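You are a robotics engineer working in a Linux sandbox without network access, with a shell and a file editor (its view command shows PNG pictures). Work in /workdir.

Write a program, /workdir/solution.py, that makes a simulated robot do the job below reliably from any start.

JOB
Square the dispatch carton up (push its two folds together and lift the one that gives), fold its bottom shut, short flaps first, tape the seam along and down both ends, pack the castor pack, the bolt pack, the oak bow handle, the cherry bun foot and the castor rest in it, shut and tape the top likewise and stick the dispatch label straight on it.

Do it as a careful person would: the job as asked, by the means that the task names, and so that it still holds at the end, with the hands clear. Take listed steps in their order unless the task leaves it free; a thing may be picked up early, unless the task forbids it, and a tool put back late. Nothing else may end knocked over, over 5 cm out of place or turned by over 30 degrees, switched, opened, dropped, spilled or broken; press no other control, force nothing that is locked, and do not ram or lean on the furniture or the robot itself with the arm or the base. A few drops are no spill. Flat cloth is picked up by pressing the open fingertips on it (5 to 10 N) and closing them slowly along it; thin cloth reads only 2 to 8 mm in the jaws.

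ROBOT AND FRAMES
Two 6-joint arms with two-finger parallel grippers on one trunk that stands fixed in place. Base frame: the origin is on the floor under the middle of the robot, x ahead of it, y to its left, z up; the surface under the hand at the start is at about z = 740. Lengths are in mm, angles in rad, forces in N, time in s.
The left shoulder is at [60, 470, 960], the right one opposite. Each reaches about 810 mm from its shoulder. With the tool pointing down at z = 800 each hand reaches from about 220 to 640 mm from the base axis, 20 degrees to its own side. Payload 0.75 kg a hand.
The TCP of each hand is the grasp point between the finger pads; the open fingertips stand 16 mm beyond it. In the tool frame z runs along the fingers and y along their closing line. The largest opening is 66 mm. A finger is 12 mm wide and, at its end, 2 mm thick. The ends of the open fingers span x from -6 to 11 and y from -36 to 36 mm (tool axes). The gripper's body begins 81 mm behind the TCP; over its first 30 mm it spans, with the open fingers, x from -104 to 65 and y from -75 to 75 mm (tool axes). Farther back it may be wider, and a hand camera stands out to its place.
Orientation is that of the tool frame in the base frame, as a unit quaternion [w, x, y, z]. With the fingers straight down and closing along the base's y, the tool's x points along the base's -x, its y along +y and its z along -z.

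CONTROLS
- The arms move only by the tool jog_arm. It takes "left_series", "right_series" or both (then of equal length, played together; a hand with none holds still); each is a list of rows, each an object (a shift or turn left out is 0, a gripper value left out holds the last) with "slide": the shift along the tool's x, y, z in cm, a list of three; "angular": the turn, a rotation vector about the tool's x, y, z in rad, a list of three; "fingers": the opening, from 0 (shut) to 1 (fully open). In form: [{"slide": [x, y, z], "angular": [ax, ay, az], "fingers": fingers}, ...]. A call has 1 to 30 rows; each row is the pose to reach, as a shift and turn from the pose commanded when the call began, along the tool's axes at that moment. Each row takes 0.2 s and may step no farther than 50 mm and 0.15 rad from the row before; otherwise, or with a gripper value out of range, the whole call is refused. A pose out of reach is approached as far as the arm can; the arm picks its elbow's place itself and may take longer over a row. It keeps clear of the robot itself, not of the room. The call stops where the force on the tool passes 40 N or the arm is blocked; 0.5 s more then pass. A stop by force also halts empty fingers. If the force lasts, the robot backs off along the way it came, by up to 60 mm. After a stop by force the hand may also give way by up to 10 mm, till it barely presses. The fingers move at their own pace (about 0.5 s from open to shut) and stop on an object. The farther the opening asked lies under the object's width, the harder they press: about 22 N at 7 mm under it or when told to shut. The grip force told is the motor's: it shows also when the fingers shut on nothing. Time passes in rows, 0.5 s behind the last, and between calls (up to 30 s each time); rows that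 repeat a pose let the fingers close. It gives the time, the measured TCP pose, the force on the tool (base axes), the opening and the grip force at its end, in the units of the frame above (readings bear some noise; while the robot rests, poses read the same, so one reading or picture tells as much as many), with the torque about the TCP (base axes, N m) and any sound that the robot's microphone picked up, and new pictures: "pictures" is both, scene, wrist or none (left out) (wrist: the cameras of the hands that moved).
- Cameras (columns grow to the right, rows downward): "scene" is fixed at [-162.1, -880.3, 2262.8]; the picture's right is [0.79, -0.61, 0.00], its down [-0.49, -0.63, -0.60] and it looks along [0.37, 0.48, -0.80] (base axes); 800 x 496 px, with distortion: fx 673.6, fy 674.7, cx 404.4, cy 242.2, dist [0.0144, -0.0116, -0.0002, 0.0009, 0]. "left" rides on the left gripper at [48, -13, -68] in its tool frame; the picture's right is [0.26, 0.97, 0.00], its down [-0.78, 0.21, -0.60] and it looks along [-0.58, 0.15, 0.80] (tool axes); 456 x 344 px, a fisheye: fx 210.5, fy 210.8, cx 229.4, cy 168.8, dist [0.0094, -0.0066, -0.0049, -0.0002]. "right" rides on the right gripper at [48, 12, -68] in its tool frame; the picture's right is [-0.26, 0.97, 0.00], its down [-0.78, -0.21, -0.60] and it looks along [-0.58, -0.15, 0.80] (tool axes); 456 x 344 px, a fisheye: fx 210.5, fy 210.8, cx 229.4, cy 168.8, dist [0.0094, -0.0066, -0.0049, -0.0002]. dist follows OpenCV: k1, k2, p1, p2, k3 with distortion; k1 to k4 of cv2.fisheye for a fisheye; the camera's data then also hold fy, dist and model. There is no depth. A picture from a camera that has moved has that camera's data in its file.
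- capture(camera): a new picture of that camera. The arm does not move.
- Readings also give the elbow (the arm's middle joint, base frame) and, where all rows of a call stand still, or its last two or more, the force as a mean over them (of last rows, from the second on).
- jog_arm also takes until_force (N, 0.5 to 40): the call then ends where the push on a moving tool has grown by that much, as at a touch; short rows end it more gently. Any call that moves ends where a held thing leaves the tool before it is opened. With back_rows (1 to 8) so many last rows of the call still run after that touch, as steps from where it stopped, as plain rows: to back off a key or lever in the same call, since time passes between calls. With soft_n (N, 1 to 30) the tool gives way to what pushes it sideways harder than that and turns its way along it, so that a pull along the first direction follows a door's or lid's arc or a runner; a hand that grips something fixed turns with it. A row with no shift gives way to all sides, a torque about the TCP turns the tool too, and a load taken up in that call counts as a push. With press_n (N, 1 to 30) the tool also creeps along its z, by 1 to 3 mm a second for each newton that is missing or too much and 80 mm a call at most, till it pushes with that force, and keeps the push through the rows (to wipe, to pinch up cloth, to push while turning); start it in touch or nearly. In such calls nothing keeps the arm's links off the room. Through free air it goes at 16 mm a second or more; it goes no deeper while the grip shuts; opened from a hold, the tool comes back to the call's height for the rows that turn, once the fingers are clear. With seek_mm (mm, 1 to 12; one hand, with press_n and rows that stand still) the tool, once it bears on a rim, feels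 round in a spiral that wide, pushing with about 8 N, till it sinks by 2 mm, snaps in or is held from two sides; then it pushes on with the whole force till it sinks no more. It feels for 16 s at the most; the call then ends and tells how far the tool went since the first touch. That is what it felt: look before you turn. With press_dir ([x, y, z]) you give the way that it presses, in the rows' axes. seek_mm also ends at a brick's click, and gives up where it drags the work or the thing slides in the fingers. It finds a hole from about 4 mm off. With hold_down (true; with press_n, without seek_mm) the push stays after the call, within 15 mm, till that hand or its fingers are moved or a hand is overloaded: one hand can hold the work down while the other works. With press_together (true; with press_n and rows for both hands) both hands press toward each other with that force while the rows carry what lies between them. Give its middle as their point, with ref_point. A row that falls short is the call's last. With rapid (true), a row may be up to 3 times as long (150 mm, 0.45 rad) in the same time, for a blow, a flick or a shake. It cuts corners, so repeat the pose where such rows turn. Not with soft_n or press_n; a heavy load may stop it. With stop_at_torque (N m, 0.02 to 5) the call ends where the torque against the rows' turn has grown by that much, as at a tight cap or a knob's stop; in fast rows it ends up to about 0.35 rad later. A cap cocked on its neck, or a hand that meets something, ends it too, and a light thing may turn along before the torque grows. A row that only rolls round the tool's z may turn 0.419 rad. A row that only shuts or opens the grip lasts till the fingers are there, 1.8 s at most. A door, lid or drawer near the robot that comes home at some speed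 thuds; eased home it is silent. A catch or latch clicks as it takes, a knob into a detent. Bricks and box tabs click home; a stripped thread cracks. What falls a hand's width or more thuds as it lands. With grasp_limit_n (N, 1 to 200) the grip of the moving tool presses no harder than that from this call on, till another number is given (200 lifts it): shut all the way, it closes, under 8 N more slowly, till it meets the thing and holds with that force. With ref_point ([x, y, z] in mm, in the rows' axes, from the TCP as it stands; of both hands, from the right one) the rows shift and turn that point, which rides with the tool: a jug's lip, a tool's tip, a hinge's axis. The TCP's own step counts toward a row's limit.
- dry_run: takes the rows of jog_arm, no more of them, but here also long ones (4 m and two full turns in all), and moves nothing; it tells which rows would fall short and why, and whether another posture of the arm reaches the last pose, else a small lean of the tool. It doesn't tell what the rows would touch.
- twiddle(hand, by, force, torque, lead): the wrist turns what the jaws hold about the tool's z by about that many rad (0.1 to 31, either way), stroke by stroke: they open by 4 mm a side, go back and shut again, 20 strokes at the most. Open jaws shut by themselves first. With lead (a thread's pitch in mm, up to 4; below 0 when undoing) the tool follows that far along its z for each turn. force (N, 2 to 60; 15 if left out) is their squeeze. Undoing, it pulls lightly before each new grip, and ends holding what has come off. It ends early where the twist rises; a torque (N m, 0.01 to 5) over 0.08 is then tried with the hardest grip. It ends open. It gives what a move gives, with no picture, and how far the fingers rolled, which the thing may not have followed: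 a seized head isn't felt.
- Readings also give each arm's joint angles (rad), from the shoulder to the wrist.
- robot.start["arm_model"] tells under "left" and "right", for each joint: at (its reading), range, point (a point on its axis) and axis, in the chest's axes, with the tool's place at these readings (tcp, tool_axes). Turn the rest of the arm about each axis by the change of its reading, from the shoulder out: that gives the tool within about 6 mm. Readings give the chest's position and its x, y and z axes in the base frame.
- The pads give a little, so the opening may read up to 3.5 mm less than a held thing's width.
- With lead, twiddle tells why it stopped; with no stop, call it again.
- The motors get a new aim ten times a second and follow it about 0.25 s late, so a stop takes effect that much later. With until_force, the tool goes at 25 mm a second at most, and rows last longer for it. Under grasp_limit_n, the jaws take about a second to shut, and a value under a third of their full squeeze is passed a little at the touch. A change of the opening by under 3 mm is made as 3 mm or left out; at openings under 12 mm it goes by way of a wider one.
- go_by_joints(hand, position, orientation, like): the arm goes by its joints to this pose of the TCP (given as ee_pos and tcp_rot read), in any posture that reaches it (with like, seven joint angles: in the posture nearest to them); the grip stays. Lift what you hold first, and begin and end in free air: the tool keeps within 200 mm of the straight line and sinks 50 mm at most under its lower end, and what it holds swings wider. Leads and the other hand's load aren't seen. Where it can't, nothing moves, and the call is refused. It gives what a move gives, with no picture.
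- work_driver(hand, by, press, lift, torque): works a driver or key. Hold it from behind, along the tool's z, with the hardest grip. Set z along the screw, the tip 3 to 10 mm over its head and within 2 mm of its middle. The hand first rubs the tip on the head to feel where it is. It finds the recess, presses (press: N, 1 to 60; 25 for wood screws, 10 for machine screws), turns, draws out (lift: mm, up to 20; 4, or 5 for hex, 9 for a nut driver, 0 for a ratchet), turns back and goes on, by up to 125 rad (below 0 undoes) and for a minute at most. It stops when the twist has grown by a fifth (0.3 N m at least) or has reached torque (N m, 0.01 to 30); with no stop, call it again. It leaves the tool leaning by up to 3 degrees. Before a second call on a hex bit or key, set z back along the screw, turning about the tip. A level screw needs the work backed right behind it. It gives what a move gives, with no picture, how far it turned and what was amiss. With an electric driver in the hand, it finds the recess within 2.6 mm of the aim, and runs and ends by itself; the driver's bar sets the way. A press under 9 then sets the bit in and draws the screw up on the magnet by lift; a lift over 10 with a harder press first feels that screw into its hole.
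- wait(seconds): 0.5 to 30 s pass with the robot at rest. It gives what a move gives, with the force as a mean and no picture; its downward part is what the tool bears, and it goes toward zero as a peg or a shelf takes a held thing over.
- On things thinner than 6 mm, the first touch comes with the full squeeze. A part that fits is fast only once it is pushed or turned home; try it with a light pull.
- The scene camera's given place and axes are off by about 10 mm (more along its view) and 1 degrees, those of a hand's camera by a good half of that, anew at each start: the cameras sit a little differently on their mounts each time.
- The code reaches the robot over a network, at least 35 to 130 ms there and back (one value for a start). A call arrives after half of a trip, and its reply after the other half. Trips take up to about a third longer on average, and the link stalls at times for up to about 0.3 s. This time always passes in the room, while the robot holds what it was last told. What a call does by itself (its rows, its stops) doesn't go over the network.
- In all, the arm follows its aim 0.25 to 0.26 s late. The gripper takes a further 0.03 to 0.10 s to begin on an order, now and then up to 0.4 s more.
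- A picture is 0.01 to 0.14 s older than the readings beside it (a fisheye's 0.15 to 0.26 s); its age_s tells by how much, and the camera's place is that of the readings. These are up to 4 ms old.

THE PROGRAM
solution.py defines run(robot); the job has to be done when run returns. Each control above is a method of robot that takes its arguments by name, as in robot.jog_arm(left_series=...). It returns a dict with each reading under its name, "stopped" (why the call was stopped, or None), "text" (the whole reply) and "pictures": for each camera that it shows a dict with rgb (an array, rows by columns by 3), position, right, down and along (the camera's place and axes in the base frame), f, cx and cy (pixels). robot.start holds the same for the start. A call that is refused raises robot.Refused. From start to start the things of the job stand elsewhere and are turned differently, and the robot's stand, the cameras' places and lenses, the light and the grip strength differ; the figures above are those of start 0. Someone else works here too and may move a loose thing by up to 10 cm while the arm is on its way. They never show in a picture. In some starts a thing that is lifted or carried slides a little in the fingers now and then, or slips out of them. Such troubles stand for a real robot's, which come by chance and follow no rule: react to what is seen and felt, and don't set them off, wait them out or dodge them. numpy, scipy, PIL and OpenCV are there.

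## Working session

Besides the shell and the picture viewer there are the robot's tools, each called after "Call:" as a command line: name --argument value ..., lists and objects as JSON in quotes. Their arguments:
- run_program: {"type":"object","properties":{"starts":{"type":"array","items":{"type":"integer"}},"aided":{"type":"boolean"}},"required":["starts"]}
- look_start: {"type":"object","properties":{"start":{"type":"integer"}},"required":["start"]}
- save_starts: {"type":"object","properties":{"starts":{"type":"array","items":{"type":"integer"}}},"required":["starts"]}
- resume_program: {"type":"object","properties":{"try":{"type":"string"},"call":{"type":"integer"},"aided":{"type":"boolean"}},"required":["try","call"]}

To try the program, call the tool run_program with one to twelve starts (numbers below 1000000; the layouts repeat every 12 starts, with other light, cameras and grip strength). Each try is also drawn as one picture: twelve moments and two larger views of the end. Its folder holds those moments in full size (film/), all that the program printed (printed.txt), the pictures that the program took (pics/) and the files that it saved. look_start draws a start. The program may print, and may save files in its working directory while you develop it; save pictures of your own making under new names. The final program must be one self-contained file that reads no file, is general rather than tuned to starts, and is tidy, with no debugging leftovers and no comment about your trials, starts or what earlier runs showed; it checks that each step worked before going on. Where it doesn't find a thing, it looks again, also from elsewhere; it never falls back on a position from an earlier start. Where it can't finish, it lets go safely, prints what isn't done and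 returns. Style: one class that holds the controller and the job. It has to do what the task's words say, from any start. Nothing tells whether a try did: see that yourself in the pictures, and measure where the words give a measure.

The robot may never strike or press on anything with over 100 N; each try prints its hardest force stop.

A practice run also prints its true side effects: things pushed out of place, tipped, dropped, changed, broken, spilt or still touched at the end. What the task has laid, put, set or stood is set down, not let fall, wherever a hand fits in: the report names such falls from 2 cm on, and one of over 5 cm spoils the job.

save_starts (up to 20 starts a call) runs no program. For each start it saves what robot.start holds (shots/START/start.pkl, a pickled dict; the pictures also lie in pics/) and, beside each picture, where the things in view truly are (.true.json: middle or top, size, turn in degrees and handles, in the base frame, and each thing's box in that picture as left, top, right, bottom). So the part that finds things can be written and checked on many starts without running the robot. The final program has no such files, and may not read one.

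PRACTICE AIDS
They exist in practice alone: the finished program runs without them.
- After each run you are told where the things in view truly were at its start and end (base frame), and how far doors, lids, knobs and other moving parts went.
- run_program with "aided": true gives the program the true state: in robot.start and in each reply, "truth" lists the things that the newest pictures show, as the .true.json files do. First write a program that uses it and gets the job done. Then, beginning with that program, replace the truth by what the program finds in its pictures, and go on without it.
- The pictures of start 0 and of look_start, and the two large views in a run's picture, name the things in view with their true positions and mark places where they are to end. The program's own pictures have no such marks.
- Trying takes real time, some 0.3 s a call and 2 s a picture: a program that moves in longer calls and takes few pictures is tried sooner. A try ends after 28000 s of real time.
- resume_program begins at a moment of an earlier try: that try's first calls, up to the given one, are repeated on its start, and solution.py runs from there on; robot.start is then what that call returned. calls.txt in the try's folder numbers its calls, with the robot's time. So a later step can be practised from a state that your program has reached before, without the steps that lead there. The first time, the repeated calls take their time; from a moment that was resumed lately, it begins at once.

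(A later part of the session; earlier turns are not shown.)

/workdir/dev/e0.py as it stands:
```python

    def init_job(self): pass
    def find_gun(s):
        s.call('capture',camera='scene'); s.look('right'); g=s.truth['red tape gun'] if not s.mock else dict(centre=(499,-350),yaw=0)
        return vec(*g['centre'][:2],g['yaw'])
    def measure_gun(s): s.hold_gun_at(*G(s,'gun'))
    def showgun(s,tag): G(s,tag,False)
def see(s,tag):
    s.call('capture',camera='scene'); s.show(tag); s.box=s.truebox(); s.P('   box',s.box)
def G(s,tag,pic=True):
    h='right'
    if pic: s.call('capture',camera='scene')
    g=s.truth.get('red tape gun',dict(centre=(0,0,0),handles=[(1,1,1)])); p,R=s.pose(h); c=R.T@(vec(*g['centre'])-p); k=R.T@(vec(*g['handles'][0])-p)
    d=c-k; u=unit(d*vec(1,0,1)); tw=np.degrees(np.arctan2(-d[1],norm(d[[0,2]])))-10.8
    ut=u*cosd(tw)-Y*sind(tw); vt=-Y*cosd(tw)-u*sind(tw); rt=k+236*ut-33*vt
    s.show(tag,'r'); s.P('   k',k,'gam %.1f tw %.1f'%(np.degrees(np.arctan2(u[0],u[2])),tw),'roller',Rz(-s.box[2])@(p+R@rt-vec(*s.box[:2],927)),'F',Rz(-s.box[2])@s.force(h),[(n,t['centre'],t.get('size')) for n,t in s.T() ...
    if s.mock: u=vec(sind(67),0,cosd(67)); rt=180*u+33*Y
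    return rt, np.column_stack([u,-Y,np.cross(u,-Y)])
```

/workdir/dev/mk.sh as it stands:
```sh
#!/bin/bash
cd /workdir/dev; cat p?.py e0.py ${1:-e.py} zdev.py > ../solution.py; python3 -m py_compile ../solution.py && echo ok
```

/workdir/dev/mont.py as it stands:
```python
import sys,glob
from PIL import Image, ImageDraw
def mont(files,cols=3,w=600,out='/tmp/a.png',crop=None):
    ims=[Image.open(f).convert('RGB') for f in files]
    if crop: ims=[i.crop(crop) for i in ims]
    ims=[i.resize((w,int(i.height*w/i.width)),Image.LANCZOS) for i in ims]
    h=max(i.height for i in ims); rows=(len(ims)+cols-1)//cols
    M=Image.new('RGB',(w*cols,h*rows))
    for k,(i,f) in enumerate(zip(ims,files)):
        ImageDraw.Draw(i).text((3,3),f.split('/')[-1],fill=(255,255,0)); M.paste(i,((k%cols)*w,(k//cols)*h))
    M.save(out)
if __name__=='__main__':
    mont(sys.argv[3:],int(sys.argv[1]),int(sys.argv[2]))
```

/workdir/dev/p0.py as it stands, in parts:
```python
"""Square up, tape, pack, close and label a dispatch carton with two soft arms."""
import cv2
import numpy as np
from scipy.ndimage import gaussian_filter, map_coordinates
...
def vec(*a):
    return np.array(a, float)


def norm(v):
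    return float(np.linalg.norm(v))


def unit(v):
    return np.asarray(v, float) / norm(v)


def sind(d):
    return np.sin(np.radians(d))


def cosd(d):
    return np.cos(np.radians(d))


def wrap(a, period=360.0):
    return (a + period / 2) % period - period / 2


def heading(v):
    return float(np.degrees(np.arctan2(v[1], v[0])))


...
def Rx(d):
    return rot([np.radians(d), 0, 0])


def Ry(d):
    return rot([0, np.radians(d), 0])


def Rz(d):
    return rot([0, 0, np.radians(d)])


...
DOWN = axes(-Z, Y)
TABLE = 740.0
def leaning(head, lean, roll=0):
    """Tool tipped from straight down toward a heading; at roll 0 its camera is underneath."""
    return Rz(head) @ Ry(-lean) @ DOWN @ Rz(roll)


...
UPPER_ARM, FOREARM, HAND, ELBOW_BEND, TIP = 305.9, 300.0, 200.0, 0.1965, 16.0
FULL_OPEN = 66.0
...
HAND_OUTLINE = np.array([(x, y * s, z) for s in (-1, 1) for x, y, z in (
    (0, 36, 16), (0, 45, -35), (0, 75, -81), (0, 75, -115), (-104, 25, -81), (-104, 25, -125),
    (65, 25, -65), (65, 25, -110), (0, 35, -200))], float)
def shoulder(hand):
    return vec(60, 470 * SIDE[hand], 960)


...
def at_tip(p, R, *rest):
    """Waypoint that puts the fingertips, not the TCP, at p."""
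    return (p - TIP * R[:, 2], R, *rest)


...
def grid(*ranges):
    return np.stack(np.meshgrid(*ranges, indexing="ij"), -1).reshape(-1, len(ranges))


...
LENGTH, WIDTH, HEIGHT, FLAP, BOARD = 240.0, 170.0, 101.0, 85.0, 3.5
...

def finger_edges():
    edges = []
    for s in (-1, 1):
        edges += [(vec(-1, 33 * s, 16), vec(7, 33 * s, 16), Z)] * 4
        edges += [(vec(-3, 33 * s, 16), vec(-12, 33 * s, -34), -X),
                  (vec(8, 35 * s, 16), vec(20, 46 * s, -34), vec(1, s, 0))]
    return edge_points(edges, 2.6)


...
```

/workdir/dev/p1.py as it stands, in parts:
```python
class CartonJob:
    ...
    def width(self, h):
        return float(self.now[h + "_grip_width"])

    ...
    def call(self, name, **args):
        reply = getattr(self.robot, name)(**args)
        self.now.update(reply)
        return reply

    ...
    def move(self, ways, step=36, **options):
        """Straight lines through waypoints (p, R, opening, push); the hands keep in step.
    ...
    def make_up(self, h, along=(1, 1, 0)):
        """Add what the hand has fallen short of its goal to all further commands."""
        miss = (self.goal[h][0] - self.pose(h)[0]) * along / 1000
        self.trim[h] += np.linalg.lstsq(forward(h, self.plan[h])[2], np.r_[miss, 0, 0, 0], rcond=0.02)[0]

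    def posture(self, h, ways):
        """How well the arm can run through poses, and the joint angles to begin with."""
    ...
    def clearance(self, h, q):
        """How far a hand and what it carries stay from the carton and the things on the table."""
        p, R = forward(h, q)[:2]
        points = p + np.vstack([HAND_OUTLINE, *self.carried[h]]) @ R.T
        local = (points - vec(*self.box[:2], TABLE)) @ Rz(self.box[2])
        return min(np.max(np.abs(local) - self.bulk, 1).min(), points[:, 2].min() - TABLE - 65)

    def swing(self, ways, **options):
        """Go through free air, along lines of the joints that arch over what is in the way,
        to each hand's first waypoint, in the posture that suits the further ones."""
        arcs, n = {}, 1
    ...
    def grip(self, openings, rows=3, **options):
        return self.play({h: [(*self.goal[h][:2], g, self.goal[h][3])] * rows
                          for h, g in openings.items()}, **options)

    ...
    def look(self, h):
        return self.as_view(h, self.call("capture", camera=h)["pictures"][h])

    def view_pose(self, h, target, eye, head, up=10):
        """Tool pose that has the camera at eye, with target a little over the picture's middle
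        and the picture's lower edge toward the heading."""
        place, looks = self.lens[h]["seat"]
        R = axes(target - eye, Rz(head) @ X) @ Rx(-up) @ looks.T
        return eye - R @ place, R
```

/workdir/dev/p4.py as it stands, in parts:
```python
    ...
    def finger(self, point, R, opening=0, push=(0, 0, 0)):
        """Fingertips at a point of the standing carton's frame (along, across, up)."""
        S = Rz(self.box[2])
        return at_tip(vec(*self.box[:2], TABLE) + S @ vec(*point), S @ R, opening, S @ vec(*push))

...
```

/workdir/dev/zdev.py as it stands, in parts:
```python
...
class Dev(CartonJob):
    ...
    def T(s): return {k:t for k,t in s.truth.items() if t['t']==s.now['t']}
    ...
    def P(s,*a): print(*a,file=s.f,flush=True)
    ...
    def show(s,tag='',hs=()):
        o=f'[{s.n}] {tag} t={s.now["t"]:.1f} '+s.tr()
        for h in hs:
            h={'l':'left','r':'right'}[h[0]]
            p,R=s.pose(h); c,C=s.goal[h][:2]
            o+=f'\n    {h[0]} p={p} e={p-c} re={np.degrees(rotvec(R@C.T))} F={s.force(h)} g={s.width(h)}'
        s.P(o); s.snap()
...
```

View /tmp/a.png

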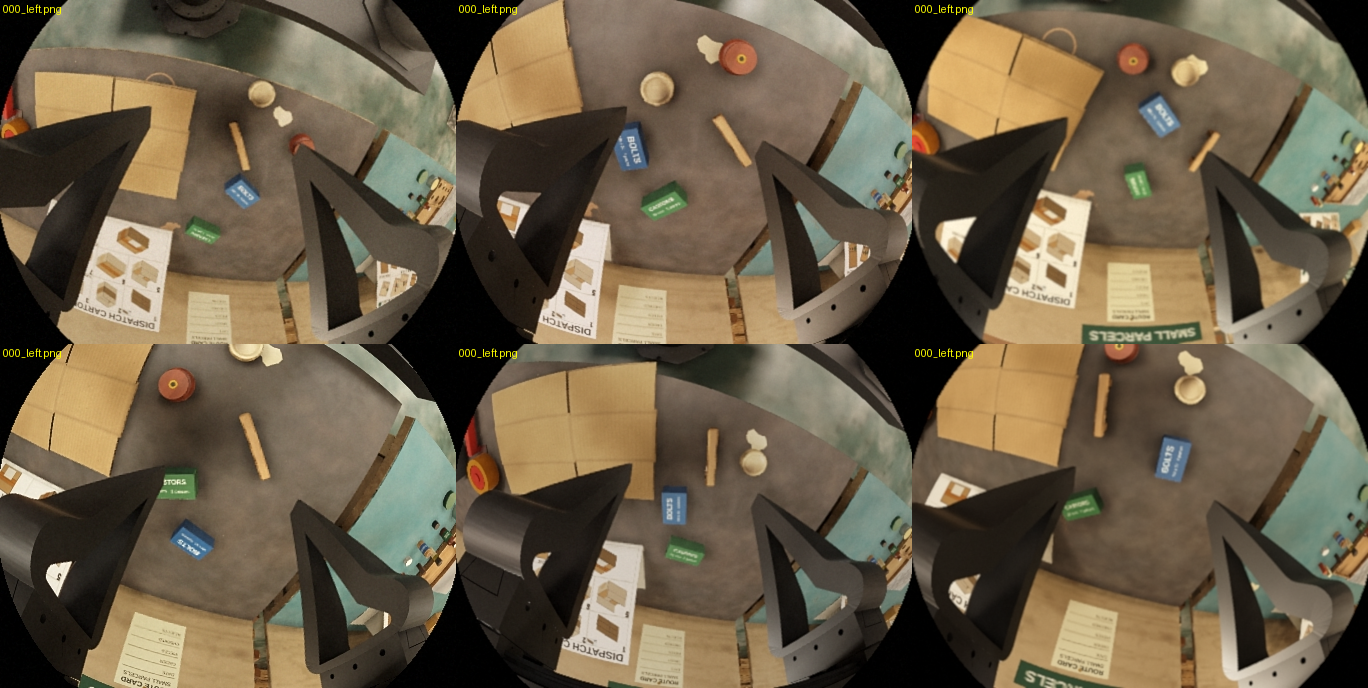

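```bash
cd /workdir && python3 - <<'E'
s=open('dev/p0.py').read()
s=s.replace('''

def finger_edges():''','''

class Item(NamedTuple):
    """A thing to pack: its size, its place in the carton (along, across, up from the floor), and
    how the hand leans and is rolled so that its body stays between the flaps."""
    name: str
    size: tuple
    place: tuple
    lean: float = 12
    roll: float = 0


# Tall things stay in the middle, since the short flaps dip into both ends when they are creased.
ITEMS = (Item("castor pack", (85, 45, 34), (0, -58, 0)),
         Item("bolt pack", (75, 48, 30), (-6, 0, 0)),
         Item("oak bow handle", (110, 16, 30), (0, 56, 0)),
         Item("cherry bun foot", (54, 54, 38), (0, 0, 30)),
         Item("castor rest", (50, 50, 19), (-68, 0, 0), 15, 180))
FLOOR = 7.5


def finger_edges():''',1)
s=s.replace('import cv2\n','from typing import NamedTuple\n\nimport cv2\n',1)
s=s.replace('(-6, 0, 0)','(6, 0, 0)')
open('dev/p0.py','w').write(s)
s=open('dev/p1.py').read()
s=s.replace('''        points = p + np.vstack([HAND_OUTLINE, *self.carried[h]]) @ R.T
        local = (points - vec(*self.box[:2], TABLE)) @ Rz(self.box[2])
        return min(np.max(np.abs(local) - self.bulk, 1).min(), points[:, 2].min() - TABLE - 65)
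''','''        points = p + np.vstack([HAND_OUTLINE, *self.carried[h]]) @ R.T
        return min(self.gap_to_box(points), points[:, 2].min() - TABLE - 65)

    def gap_to_box(self, points):
        local = (points - vec(*self.box[:2], TABLE)) @ Rz(self.box[2])
        return np.max(np.abs(local) - self.bulk, 1).min()
''')
open('dev/p1.py','w').write(s)
E
cat > dev/p6.py <<'E'

    # ------------------------------------------------------------ packing

    @staticmethod
    def grasp(item, spot, head, lean, up=0):
        """The left hand round an item, its fingertips low on the item's sides."""
        R = leaning(head, lean, item.roll)
        depth = min(12, item.size[2] / 3)
        return at_tip(vec(*spot[:2], TABLE + depth + up) + Rz(head) @ X * 10 * sind(lean), R)

    def pull_closer(self, item, spot):
        """Bring an item from the edge of the reach to where the hand can take it from above."""
        h, out = "left", spot[:2] - shoulder("left")[:2]
        askew = wrap(spot[2] - heading(out), 180) if item.size[0] > item.size[1] else 0
        hook = item.size[1] > 30 and abs(askew) > 50
        head = heading(out) + (wrap(askew + 90, 180) if hook else askew - np.clip(askew, -15, 15) * (item.size[1] < 30))
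        ahead, back = Rz(head) @ X, -unit(vec(*out, 0)) * (norm(out) - 540)
        tip = vec(*spot[:2], TABLE + 12)
        if hook:
            tip += ahead * (item.size[1] / 2 + 24) + (item.size[2] - 24) * Z
        for lean in range(12, 41, 2):
            R = Rz(heading(out)) @ Ry(-min(10, lean - 12) * abs(sind(head - heading(out)))) @ leaning(head - heading(out), lean)
            if norm(tip + 50 * Z - (HAND + TIP) * R[:, 2] - shoulder(h)) < 590:
                break
        self.P('pull', item.name, hook, lean, head)
        opening = 36 if hook else FULL_OPEN
        self.swing({h: [at_tip(tip + 90 * Z - 25 * ahead, R, opening), at_tip(tip, R), at_tip(tip + back, R)]})
        self.move({h: [at_tip(tip + 45 * Z, R)]}, step=20)
        self.make_up(h, (1, 1, 1))
        self.move({h: [at_tip(tip, R)]}, step=12)
        self.show('pull at', 'l')
        self.trim[h] = np.zeros(6)
        if hook:
            self.move({h: [at_tip(tip + back - 20 * ahead, R)]}, step=12)
            self.move({h: [at_tip(tip + back, R), at_tip(tip + back + 90 * Z, R)]}, step=20)
        else:
            self.grip({h: 0}, 4)
            self.move({h: [at_tip(tip + 5 * Z, R), at_tip(tip + back + 5 * Z, R), at_tip(tip + back, R)]}, step=12)
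            self.grip({h: FULL_OPEN})
            self.move({h: [at_tip(tip + back + 90 * Z, R)]}, step=20)

    def pick(self, item, spot):
        h = "left"

        def route(head):
            return [self.grasp(item, spot, head, item.lean, up) for up in (70, 0)]

        def merit(head):
            p, R = route(head)[1]
            return self.posture(h, route(head))[0] + min(0, self.gap_to_box(p + HAND_OUTLINE @ R.T) - 20) / 50

        head = max(spot[2] + np.arange(0, 360, 180 if item.size[0] > item.size[1] else 20), key=merit)
        above, (p, R) = route(head)
        self.swing({h: [(*above, FULL_OPEN), (p, R)]})
        self.look(h)
        self.move({h: [(p, R)]}, step=15)
        self.show('at', 'l')
        self.grip({h: 0}, 4)
        self.move({h: [above]}, step=15)
        self.look(h)
        self.show('up', 'l')
        return R.T @ (vec(*spot[:2], TABLE) - p)

    def stow(self, item, sole):
        """Set the held item down in the carton; sole is the middle of its underside in the tool."""
        h, (along, across, base), half = "left", item.place, item.size[1] / 2
        side, level = np.sign(across), leaning(180, item.lean, item.roll)

        def way(tilt, up, opening=None):
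            R = Rx(tilt * side) @ level
            rail = R @ (vec(0, 0, -96) - sole)
            bottom = vec(along, -rail[1], FLOOR + base + half * sind(tilt) + up)
            return self.finger(bottom + R @ (TIP * Z - sole), R, opening)

        reach = norm(sole - vec(0, 0, -96))
        tilt = min(range(36), key=lambda t: abs(reach * sind(t) + half * (1 - cosd(t)) - abs(across)))
        over = self.rim + FLAP + 25 - base
        self.carried[h] = sole + grid([-55, 55], [-25, 25], [0])
        p, R = self.goal[h][:2]
        lifted = vec(*(p[:2] + unit(shoulder(h)[:2] - p[:2]) * max(0, norm(shoulder(h)[:2] - p[:2]) - 500)), way(0, over)[0][2])
        self.move({h: [(lifted, R)]}, step=25)
        self.swing({h: [way(0, over, 0), way(tilt, 0)]})
        self.look(h)
        self.move({h: [way(tilt, 105 - base)]}, step=15)
        self.show('rim', 'l')
        self.make_up(h)
        self.move({h: [way(tilt, 20), way(tilt, 2)]}, step=10)
        self.show('down', 'l'); self.P(tilt, self.T().get(item.name))
        opening = min(FULL_OPEN, self.width(h) + 12)
        self.grip({h: opening})
        self.carried[h] = []
        self.move({h: [way(tilt, 50, opening), way(tilt, 105 - base), way(0, over)]}, step=15)
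        self.trim[h] = np.zeros(6)

    def pack(self):
        for item in ITEMS:
            spot = self.find_item(item)
            if norm(spot[:2] - shoulder("left")[:2]) > 580:
                self.pull_closer(item, spot)
                spot = self.find_item(item)
            self.stow(item, self.pick(item, spot))
            self.check_item(item)
E
cat >> dev/e0.py <<'E'
def IT(s):
    S=Rz(s.box[2]); return ' | '.join(f"{n.split()[0]} {S.T@(vec(*t['centre'])-vec(*s.box[:2],TABLE))} y{wrap(t['yaw']-s.box[2],180):.0f} t{t['tilt']}" for n,t in s.T().items() if n in [i.name for i in ITEMS] and norm(vec(*t['centre'][:2])-s.box[:2])<150)
E
python3 - <<'E'
s=open('/workdir/dev/e0.py').read()
s=s.replace("def see(s,tag)","""    def find_item(s,item):
        s.call('capture',camera='scene')
        t=s.truth[item.name]; c=vec(*t['centre'][:2],t['yaw'])
        if s.mock and s.__dict__.get('pulled')==item.name: o=c[:2]-shoulder('left')[:2]; c[:2]-=unit(o)*(norm(o)-540)
        s.pulled=item.name; s.P('find',item.name,c); return c
    def check_item(s,item): s.look('left'); see(s,item.name); s.P('   ',IT(s))
def see(s,tag)""",1)
open('/workdir/dev/e0.py','w').write(s)
E
cat > dev/e.py <<'E'
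def exp(s):
    s.rim=104.; s.bulk=vec(123,88,189)
    see(s,'upright')
    s.swing({'left':[s.view_pose('left',vec(500,300,740),vec(400,300,1060),0)],'right':[(vec(330,-330,1000),DOWN)]}); s.look('left')
    s.pack()
E
sh dev/mk.sh && python3 dev/mock.py runs/057_start6 165 && cat /tmp/mock/log.txt | grep -v '^    ' | cut -c1-150 | head -120
```

```text
ok
Traceback run:1117 exp:1055 pack:1023 stow:1004 swing:490 Trouble('the left hand cannot reach [390. -76. 983.]')
real 0 s, sim 459 s

resumed 165 0.0
[166] upright t=346.5 C[486, -13, 792] y-91 t90 a=89.7 fbo=90 lbo=90 rbo=90 
   box [390. -10.  90.]
  mock 167 l:[23, 17, 81, 4, 90, 7] m36 r:[27, -9, 112, 0, 77, 27] m49
find castor pack [ 709.  243. -111.]
pull castor pack True 40 -20.999999999999975
  mock 170 l:[19, 54, 50, 2, 36, -3] m16
  mock 171 l:[19, 67, 34, 2, 40, -3] m3
  mock 172 l:[19, 71, 33, 2, 36, -3] m-1
[172] pull at t=356.9 C[486, -13, 792] y-91 t90 a=89.7 fbo=90 lbo=90 rbo=90 
  mock 173 l:[19, 39, 101, 103, 1, -105] m31
  mock 174 l:[19, 30, 95, 5, 15, -7] m40
find castor pack [ 569.7  291.7 -111. ]
  mock 176 l:[15, 46, 62, 12, 74, -100] m24
  mock 178 l:[15, 52, 64, 13, 66, -102] m18
[178] at t=367.1 C[486, -13, 792] y-91 t90 a=89.7 fbo=90 lbo=90 rbo=90 
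  mock 179 l:[15, 52, 64, 13, 66, -102] m18
  mock 180 l:[15, 46, 62, 12, 74, -100] m24
[181] up t=370.1 C[486, -13, 792] y-91 t90 a=89.7 fbo=90 lbo=90 rbo=90 
  mock 182 l:[14, 30, 61, 12, 91, -97] m35
  mock 183 l:[53, 44, 36, 7, 90, -36] m19
  mock 185 l:[57, 39, 69, -20, 48, -25] m31
[185] rim t=376.7 C[486, -13, 792] y-91 t90 a=89.7 fbo=90 lbo=90 rbo=90 
  mock 186 l:[57, 49, 73, -26, 36, -18] m21
[186] down t=379.5 C[486, -13, 792] y-91 t90 a=89.7 fbo=90 lbo=90 rbo=90 
27 {'name': 'castor pack', 'centre': [709.0, 243.0, 757.0], 'size': [85.0, 45.0, 34.0], 'yaw': -111.0, 'tilt': 0, 'foot_top_z': [740.0, 774.0], 't': 3
  mock 187 l:[57, 49, 73, -26, 36, -18] m21
  mock 188 l:[53, 44, 36, 7, 90, -36] m19
[190] castor pack t=384.5 C[486, -13, 792] y-91 t90 a=89.7 fbo=90 lbo=90 rbo=90 
   box [390. -10.  90.]
find bolt pack [554. 308.  55.]
  mock 192 l:[14, 44, 66, 12, 75, -115] m26
  mock 194 l:[14, 51, 68, 12, 67, -117] m19
[194] at t=388.9 C[486, -13, 792] y-91 t90 a=89.7 fbo=90 lbo=90 rbo=90 
  mock 195 l:[14, 51, 68, 12, 67, -117] m19
  mock 196 l:[14, 44, 66, 12, 75, -115] m26
[197] up t=391.9 C[486, -13, 792] y-91 t90 a=89.7 fbo=90 lbo=90 rbo=90 
  mock 198 l:[14, 33, 56, 11, 95, -111] m31
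  mock 199 l:[53, 42, 40, 7, 88, -37] m23
  mock 201 l:[53, 43, 59, 8, 68, -40] m27
[201] rim t=398.5 C[486, -13, 792] y-91 t90 a=89.7 fbo=90 lbo=90 rbo=90 
  mock 202 l:[53, 52, 64, 9, 55, -42] m18
[202] down t=401.3 C[486, -13, 792] y-91 t90 a=89.7 fbo=90 lbo=90 rbo=90 
0 {'name': 'bolt pack', 'centre': [554.0, 308.0, 755.0], 'size': [75.0, 48.0, 30.0], 'yaw': 55.0, 'tilt': 0, 'foot_top_z': [740.0, 770.0], 't': 401.29
  mock 203 l:[53, 52, 64, 9, 55, -42] m18
  mock 204 l:[53, 42, 40, 7, 88, -37] m23
[206] bolt pack t=406.3 C[486, -13, 792] y-91 t90 a=89.7 fbo=90 lbo=90 rbo=90 
   box [390. -10.  90.]
find oak bow handle [ 440.  267. -149.]
  mock 208 l:[23, 30, 93, 11, 65, -131] m40
  mock 210 l:[23, 38, 94, 12, 56, -133] m32
[210] at t=410.7 C[486, -13, 792] y-91 t90 a=89.7 fbo=90 lbo=90 rbo=90 
  mock 211 l:[23, 38, 94, 12, 56, -133] m32
  mock 212 l:[23, 30, 93, 11, 65, -131] m40
[213] up t=413.7 C[486, -13, 792] y-91 t90 a=89.7 fbo=90 lbo=90 rbo=90 
  mock 214 l:[23, 20, 78, 10, 89, -126] m37
  mock 215 l:[53, 44, 36, 7, 90, -36] m19
  mock 217 l:[49, 54, 42, 28, 92, -39] m16
[217] rim t=420.1 C[486, -13, 792] y-91 t90 a=89.7 fbo=90 lbo=90 rbo=90 
  mock 218 l:[49, 62, 47, 29, 81, -45] m8
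[218] down t=422.9 C[486, -13, 792] y-91 t90 a=89.7 fbo=90 lbo=90 rbo=90 
27 {'name': 'oak bow handle', 'centre': [440.0, 267.0, 755.0], 'size': [110.0, 16.0, 30.0], 'yaw': -149.0, 'tilt': 0, 'foot_top_z': [740.0, 770.0], 't
  mock 219 l:[49, 62, 47, 29, 81, -45] m8
  mock 220 l:[53, 44, 36, 7, 90, -36] m19
[222] oak bow handle t=427.9 C[486, -13, 792] y-91 t90 a=89.7 fbo=90 lbo=90 rbo=90 
   box [390. -10.  90.]
find cherry bun foot [ 407.  397. -148.]
  mock 224 l:[5, 16, 116, 15, 52, -112] m54
  mock 226 l:[5, 26, 118, 18, 41, -117] m44
[226] at t=432.5 C[486, -13, 792] y-91 t90 a=89.7 fbo=90 lbo=90 rbo=90 
  mock 227 l:[5, 26, 118, 18, 41, -117] m44
  mock 228 l:[5, 16, 116, 15, 52, -112] m54
[229] up t=435.5 C[486, -13, 792] y-91 t90 a=89.7 fbo=90 lbo=90 rbo=90 
  mock 230 l:[5, 2, 102, 12, 79, -105] m47
  mock 231 l:[53, 44, 36, 7, 90, -36] m19
  mock 233 l:[53, 45, 56, 8, 70, -39] m25
[233] rim t=442.7 C[486, -13, 792] y-91 t90 a=89.7 fbo=90 lbo=90 rbo=90 
  mock 234 l:[53, 50, 61, 8, 60, -41] m20
[234] down t=444.9 C[486, -13, 792] y-91 t90 a=89.7 fbo=90 lbo=90 rbo=90 
0 {'name': 'cherry bun foot', 'centre': [407.0, 397.0, 759.0], 'size': [54.0, 54.0, 38.0], 'yaw': -148.0, 'tilt': 0, 'foot_top_z': [740.0, 778.0], 't'
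  mock 235 l:[53, 50, 61, 8, 60, -41] m20
  mock 236 l:[53, 44, 36, 7, 90, -36] m19
[238] cherry bun foot t=449.5 C[486, -13, 792] y-91 t90 a=89.7 fbo=90 lbo=90 rbo=90 
   box [390. -10.  90.]
find castor rest [327. 278. -41.]
  mock 240 l:[36, 20, 112, -1, 64, -4] m51
  mock 242 l:[36, 29, 113, -1, 53, -3] m41
[242] at t=454.5 C[486, -13, 792] y-91 t90 a=89.7 fbo=90 lbo=90 rbo=90 
  mock 243 l:[36, 29, 113, -1, 53, -3] m41
  mock 244 l:[36, 20, 112, -1, 64, -4] m51
[245] up t=457.5 C[486, -13, 792] y-91 t90 a=89.7 fbo=90 lbo=90 rbo=90 
  mock 246 l:[36, 6, 98, -1, 90, -4] m36
Traceback run:1117 exp:1055 pack:1023 stow:1004 swing:490 Trouble('the left hand cannot reach [390. -76. 983.]')
real 0 s, sim 459 s
```

```bash
cd /workdir && python3 - <<'E'
s=open('dev/p0.py').read()
s=s.replace('''how the hand leans and is rolled so that its body stays between the flaps."""''','''how the hand leans along the seam so that its body stays between the short flaps."""''')
s=s.replace("    roll: float = 0\n","").replace("(-68, 0, 0), 15, 180)","(68, 0, 0), -15)").replace('(6, 0, 0)','(-6, 0, 0)')
open('dev/p0.py','w').write(s)
s=open('dev/p6.py').read()
s=s.replace("leaning(head, lean, item.roll)","leaning(head, lean)")
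a=s.index("        if hook:\n            tip +="); b=s.index("    def pick(")
s=s[:a]+'''        if hook:
            tip += ahead * (item.size[1] / 2 + 4) + (item.size[2] - 12) * Z
        for lean in range(12, 41, 2):
            R = Rz(heading(out)) @ Ry(-min(10, lean - 12) * abs(sind(head - heading(out)))) @ leaning(head - heading(out), lean)
            if self.posture(h, [at_tip(tip + 45 * Z, R), at_tip(tip, R)])[0] > 0.05:
                break
        self.P('pull', item.name, hook, lean, head)
        opening = 36 if hook else FULL_OPEN
        self.swing({h: [at_tip(tip + 90 * Z - 25 * ahead, R, opening), at_tip(tip, R), at_tip(tip + back, R)]})
        self.move({h: [at_tip(tip + 45 * Z, R)]}, step=20)
        self.move({h: [at_tip(tip, R, opening, -4 * hook * Z)]}, step=12)
        self.show('pull at', 'l')
        if hook:
            self.move({h: [at_tip(tip + back, R, opening, -4 * Z)]}, step=12)
            self.show('pulled', 'l')
            self.move({h: [at_tip(tip + back + 90 * Z, R)]}, step=20)
        else:
            self.grip({h: 0}, 4)
            self.move({h: [at_tip(tip + 5 * Z, R), at_tip(tip + back + 5 * Z, R), at_tip(tip + back, R)]}, step=12)
            self.grip({h: FULL_OPEN})
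            self.move({h: [at_tip(tip + back + 90 * Z, R)]}, step=20)

'''+s[b:]
a=s.index("        side, level"); b=s.index("    def pack(")
s=s[:a]+'''        reach = norm(sole - vec(0, 0, -96))
        tilt = min(range(36), key=lambda t: abs(reach * sind(t) + half * (1 - cosd(t)) - abs(across)))

        def way(k, up, opening=None):
            R = Rx(k * tilt * np.sign(across)) @ leaning(180, 12 + k * (item.lean - 12))
            rail = R @ (vec(0, 0, -96) - sole)
            bottom = vec(k * along, -rail[1], FLOOR + base + half * sind(tilt) + up)
            return self.finger(bottom + R @ (TIP * Z - sole), R, opening)

        over = self.rim + FLAP + 20 - base
        self.carried[h] = sole + grid([-55, 55], [-25, 25], [0])
        p, R = self.goal[h][:2]
        home = shoulder(h)[:2] - p[:2]
        self.move({h: [(vec(*(p[:2] + unit(home) * max(0, norm(home) - 500)), way(0, over, 0)[0][2]), R)]}, step=25)
        self.swing({h: [way(0, over, 0), way(1, 0, 0)]})
        self.look(h)
        self.move({h: [way(1, 95 - base, 0)]}, step=15)
        self.show('rim', 'l')
        self.make_up(h)
        self.move({h: [way(1, 20, 0), way(1, 2, 0)]}, step=10)
        self.show('down', 'l'); self.P('   ', tilt, IT(self))
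        opening = min(FULL_OPEN, self.width(h) + 12)
        self.grip({h: opening})
        self.carried[h] = []
        self.move({h: [way(1, 50, opening), way(1, 95 - base, opening), way(0, over, opening)]}, step=15)
        self.trim[h] = np.zeros(6)

'''+s[b:]
open('dev/p6.py','w').write(s)
E
sh dev/mk.sh && python3 dev/mock.py runs/057_start6 165 && cat /tmp/mock/log.txt | grep -E 'mock|pull ' | awk '{print $NF}' | tr '\n' ' '; grep '^pull' /tmp/mock/log.txt
```

```text
ok
real 1 s, sim 470 s
m49 -20.999999999999975 m20 m9 m5 rbo=90 m33 m44 m24 m18 m18 m24 m35 m17 m30 m21 m21 m17 m26 m19 m19 m26 m32 m21 m24 m16 m16 m21 m40 m32 m32 m40 m37 m20 m15 m8 m8 m20 m54 m44 m44 m54 m48 m20 m25 m20 m20 m20 m51 m41 m41 m51 m37 m26 m18 m11 m11 m26 pull castor pack True 36 -20.999999999999975
```

Call:
resume_program --try "057_start6" --call 165 --aided true

```text
start 6: the program ran to its end; ended at 421 s after 49 calls; force stops 0; side effects: spares handle is still touched; bolt pack was let fall 3 cm into its place; picture: runs/059_start6/film.png
truly, at the start (base frame, mm): dispatch carton middle [490.0, 40.0, 742.0], turned -90.0 degrees; castor pack middle [709.0, 243.0, 757.0], turned -111.0 degrees; dispatch carton inside top [445.0, 40.0, 828.0], turned -90.0 degrees; bolt pack middle [554.0, 308.0, 755.0], turned 55.0 degrees; oak bow handle middle [440.0, 267.0, 755.0], turned -149.0 degrees; cherry bun foot middle [407.0, 397.0, 759.0], turned -148.0 degrees; castor rest middle [327.0, 278.0, 749.0], turned -41.0 degrees; dispatch label middle [575.0, -490.0, 815.0], turned -90.0 degrees; dispatch carton back bottom flap middle [396.0, -130.0, 752.0], turned to 0.0 degrees (shut 90.0, open 0.0); dispatch carton front bottom flap middle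 [396.0, 40.0, 742.0], turned to 0.0 degrees (shut 90.0, open 0.0); dispatch carton left bottom flap middle [400.0, 75.0, 749.0], turned to 0.0 degrees (shut 90.0, open 0.0); dispatch carton back wall middle [490.0, -130.0, 752.0], turned to 178.0 degrees (shut 90.0, open 0.0); dispatch carton left wall middle [490.0, 75.0, 749.0], turned to 2.0 degrees (shut 90.0, open 0.0); dispatch carton left top flap middle [580.0, 75.0, 749.0], turned to 0.0 degrees (shut 90.0, open 0.0); dispatch carton back top flap middle [584.0, -130.0, 752.0], turned to 0.0 degrees (shut 90.0, open 0.0); dispatch carton front top flap middle [584.0, 40.0, 742.0], turned to 0.0 degrees (shut 90.0, open 0.0)
truly, at the end (base frame, mm): dispatch carton middle [500.0, -23.0, 792.0], turned -91.0 degrees; oak bow handle middle [442.0, 262.0, 976.0], turned -149.0 degrees; cherry bun foot middle [407.0, 397.0, 759.0], turned -148.0 degrees; castor rest middle [327.0, 278.0, 749.0], turned -41.0 degrees; dispatch label middle [575.0, -490.0, 815.0], turned -90.0 degrees; dispatch carton left top flap middle [416.0, 100.0, 882.0], turned to 0.0 degrees (shut 90.0, open 0.0); dispatch carton right top flap middle [411.0, -143.0, 882.0], turned to 0.1 degrees (shut 90.0, open 0.0); dispatch carton left wall middle [416.0, 100.0, 792.0], turned to 89.7 degrees (shut 90.0, open 0.0); dispatch carton right wall middle [411.0, -143.0, 792.0], turned to 89.7 degrees (shut 90.0, open 0.0); red tape gun middle [500.0, -356.0, 769.0], turned -2.0 degrees; dispatch carton front top flap middle [500.0, -23.0, 886.0], turned to 0.6 degrees (shut 90.0, open 0.0); dispatch carton left bottom flap middle [415.0, 57.0, 745.0], turned to 89.8 degrees (shut 90.0, open 0.0); dispatch carton back top flap middle [328.0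, -20.0, 886.0], turned to 1.1 degrees (shut 90.0, open 0.0); dispatch carton right bottom flap middle [412.0, -100.0, 745.0], turned to 89.8 degrees (shut 90.0, open 0.0); dispatch carton back wall middle [327.0, -20.0, 792.0], turned to 90.3 degrees (shut 90.0, open 0.0); dispatch carton back bottom flap middle [370.0, -21.0, 742.0], turned to 90.0 degrees (shut 90.0, open 0.0)
truly, parts that move: dispatch carton back bottom flap turns from 90 (shut) to 0 (open) degrees: 0 at the start, 0 to 90.1 on the way, 90 at the end; dispatch carton front bottom flap turns from 90 (shut) to 0 (open) degrees: 0 at the start, 0 to 90.1 on the way, 90.1 at the end; dispatch carton left bottom flap turns from 90 (shut) to 0 (open) degrees: 0 at the start, 0 to 89.9 on the way, 89.8 at the end; dispatch carton back wall turns from 90 (shut) to 0 (open) degrees: 178 at the start, 90.3 to 178 on the way, 90.3 at the end; dispatch carton left wall turns from 90 (shut) to 0 (open) degrees: 2 at the start, 2 to 89.7 on the way, 89.7 at the end; dispatch carton left top flap turns from 90 (shut) to 0 (open) degrees: 0 at the start, 0 to 0 on the way, 0 at the end; dispatch carton back top flap turns from 90 (shut) to 0 (open) degrees: 0 at the start, 0 to 1.2 on the way, 1.1 at the end; dispatch carton front top flap turns from 90 (shut) to 0 (open) degrees: 0 at the start, 0 to 0.6 on the way, 0.6 at the end
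```

```bash
cd /workdir && cat $(dev/L)/log.txt | sed 's/a=89.. //; s/[a-z]*bo=90 //g' | cut -c1-330
```

```text
resumed 165 1.0
[166] upright t=346.6 C[486, -13, 792] y-91 t90 
   box [399.  -11.5  89. ]
find castor pack [ 709.  243. -111.]
pull castor pack True 36 -20.999999999999975
[172] pull at t=358.9 C[486, -13, 792] y-91 t90 
    l p=[725.  239.2 790. ] e=[0.1 2.4 3.1] re=[-0.2 -0.2  0.2] F=[-3.9  1.4  6.6] g=35.4
[173] pulled t=362.1 C[486, -13, 792] y-91 t90 
    l p=[587.2 286.6 789.4] e=[1.6 1.  2.5] re=[ 0.1 -0.5  0.2] F=[ 4.  -1.   2.9] g=35.7
find castor pack [ 570.  290. -114.]
[178] at t=369.0 C[486, -13, 792] y-91 t90 
    l p=[577.1 287.7 789.5] e=[ 6.6 -3.4 22.5] re=[-1.1 -2.1  0.3] F=[ 1.1 -0.8 17.8] g=64.9
[181] up t=372.3 C[486, -13, 792] y-91 t90 
    l p=[570.3 292.2 833.1] e=[-0.2  1.1 -3.9] re=[0.3 0.5 0. ] F=[ 0.  -0.5 -1.6] g=44.2
[185] rim t=379.5 C[488, -13, 792] y-91 t90 
    l p=[440.4 -10.5 875.6] e=[-1.3  0.5 -1.2] re=[0.  0.2 0.2] F=[0.2 0.3 0.1] g=44.2
[186] down t=382.1 C[492, -15, 792] y-91 t90 
    l p=[444.  -13.2 792.2] e=[ 2.3 -2.3  8.5] re=[-0.3 -0.5 -0.3] F=[-2.6  2.7  9.4] g=44.2
    27 castor [ -5.4 -63.1  32. ] y-1 t26
[190] castor pack t=387.4 C[492, -15, 792] y-91 t90 
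   box [405.  -13.5  89. ]
    castor [ -2.5 -55.1  24. ] y-2 t0
find bolt pack [523. 319.  65.]
[194] at t=392.8 C[492, -15, 792] y-91 t90 
    l p=[522.4 322.8 764.5] e=[-1.1  2.7 -1.1] re=[0.1 0.1 0.5] F=[0.  0.6 0.8] g=66.0
[197] up t=396.0 C[492, -15, 792] y-91 t90 
    l p=[523.2 322.5 833.5] e=[-0.4  2.4 -2.2] re=[0.3 0.4 0.2] F=[-0.1 -0.3 -2.6] g=47.3
[201] rim t=403.0 C[492, -15, 792] y-91 t90 
    l p=[402.8 -17.3 868.4] e=[-2.1  0.9  0.2] re=[0.2 0.3 0. ] F=[ 0.4  0.1 -0.4] g=47.3
[202] down t=405.6 C[496, -21, 792] y-91 t90 
    l p=[409.6 -23.8 796.4] e=[ 4.7 -5.6 21.3] re=[-1.3 -1.  -0.1] F=[-3.6  4.8 17.5] g=47.3
    0 castor [ -8.5 -59.2  24. ] y-2 t0 | bolt [-18.3 -11.3  51. ] y-3 t2
[206] bolt pack t=410.7 C[500, -23, 792] y-91 t90 
   box [413.5 -21.5  89. ]
    castor [ -3.5 -54.6  24. ] y-2 t0 | bolt [-9.5 -2.7 21. ] y-3 t3
find oak bow handle [ 437.  266. -148.]
[210] at t=415.6 C[500, -23, 792] y-91 t90 
    l p=[436.6 268.  764.6] e=[-1.4  1.4 -1. ] re=[-0.1  0.3  0.4] F=[ 0.7 -0.8  1.5] g=66.0
[213] up t=419.2 C[500, -23, 792] y-91 t90 
    l p=[439.4 268.  835.2] e=[ 1.3  1.4 -0.5] re=[0.4 0.1 0. ] F=[-1.2 -0.9 -0.6] g=13.3
Traceback run:1114 exp:1052 pack:1020 stow:1001 swing:489 Trouble('the left hand cannot reach [414. -20. 986.]')
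real 136 s, sim 421 s
```

```bash
cd /workdir; ls runs/059_start6/pics/*left.png; python3 dev/mont.py 3 456 $(ls runs/059_start6/pics/*left.png | tail -11 | head -9)
```

```text
runs/059_start6/pics/214_left.png
runs/059_start6/pics/223_left.png
runs/059_start6/pics/227_left.png
runs/059_start6/pics/230_left.png
runs/059_start6/pics/236_left.png
runs/059_start6/pics/240_left.png
runs/059_start6/pics/244_left.png
runs/059_start6/pics/247_left.png
runs/059_start6/pics/253_left.png
runs/059_start6/pics/257_left.png
runs/059_start6/pics/261_left.png
```

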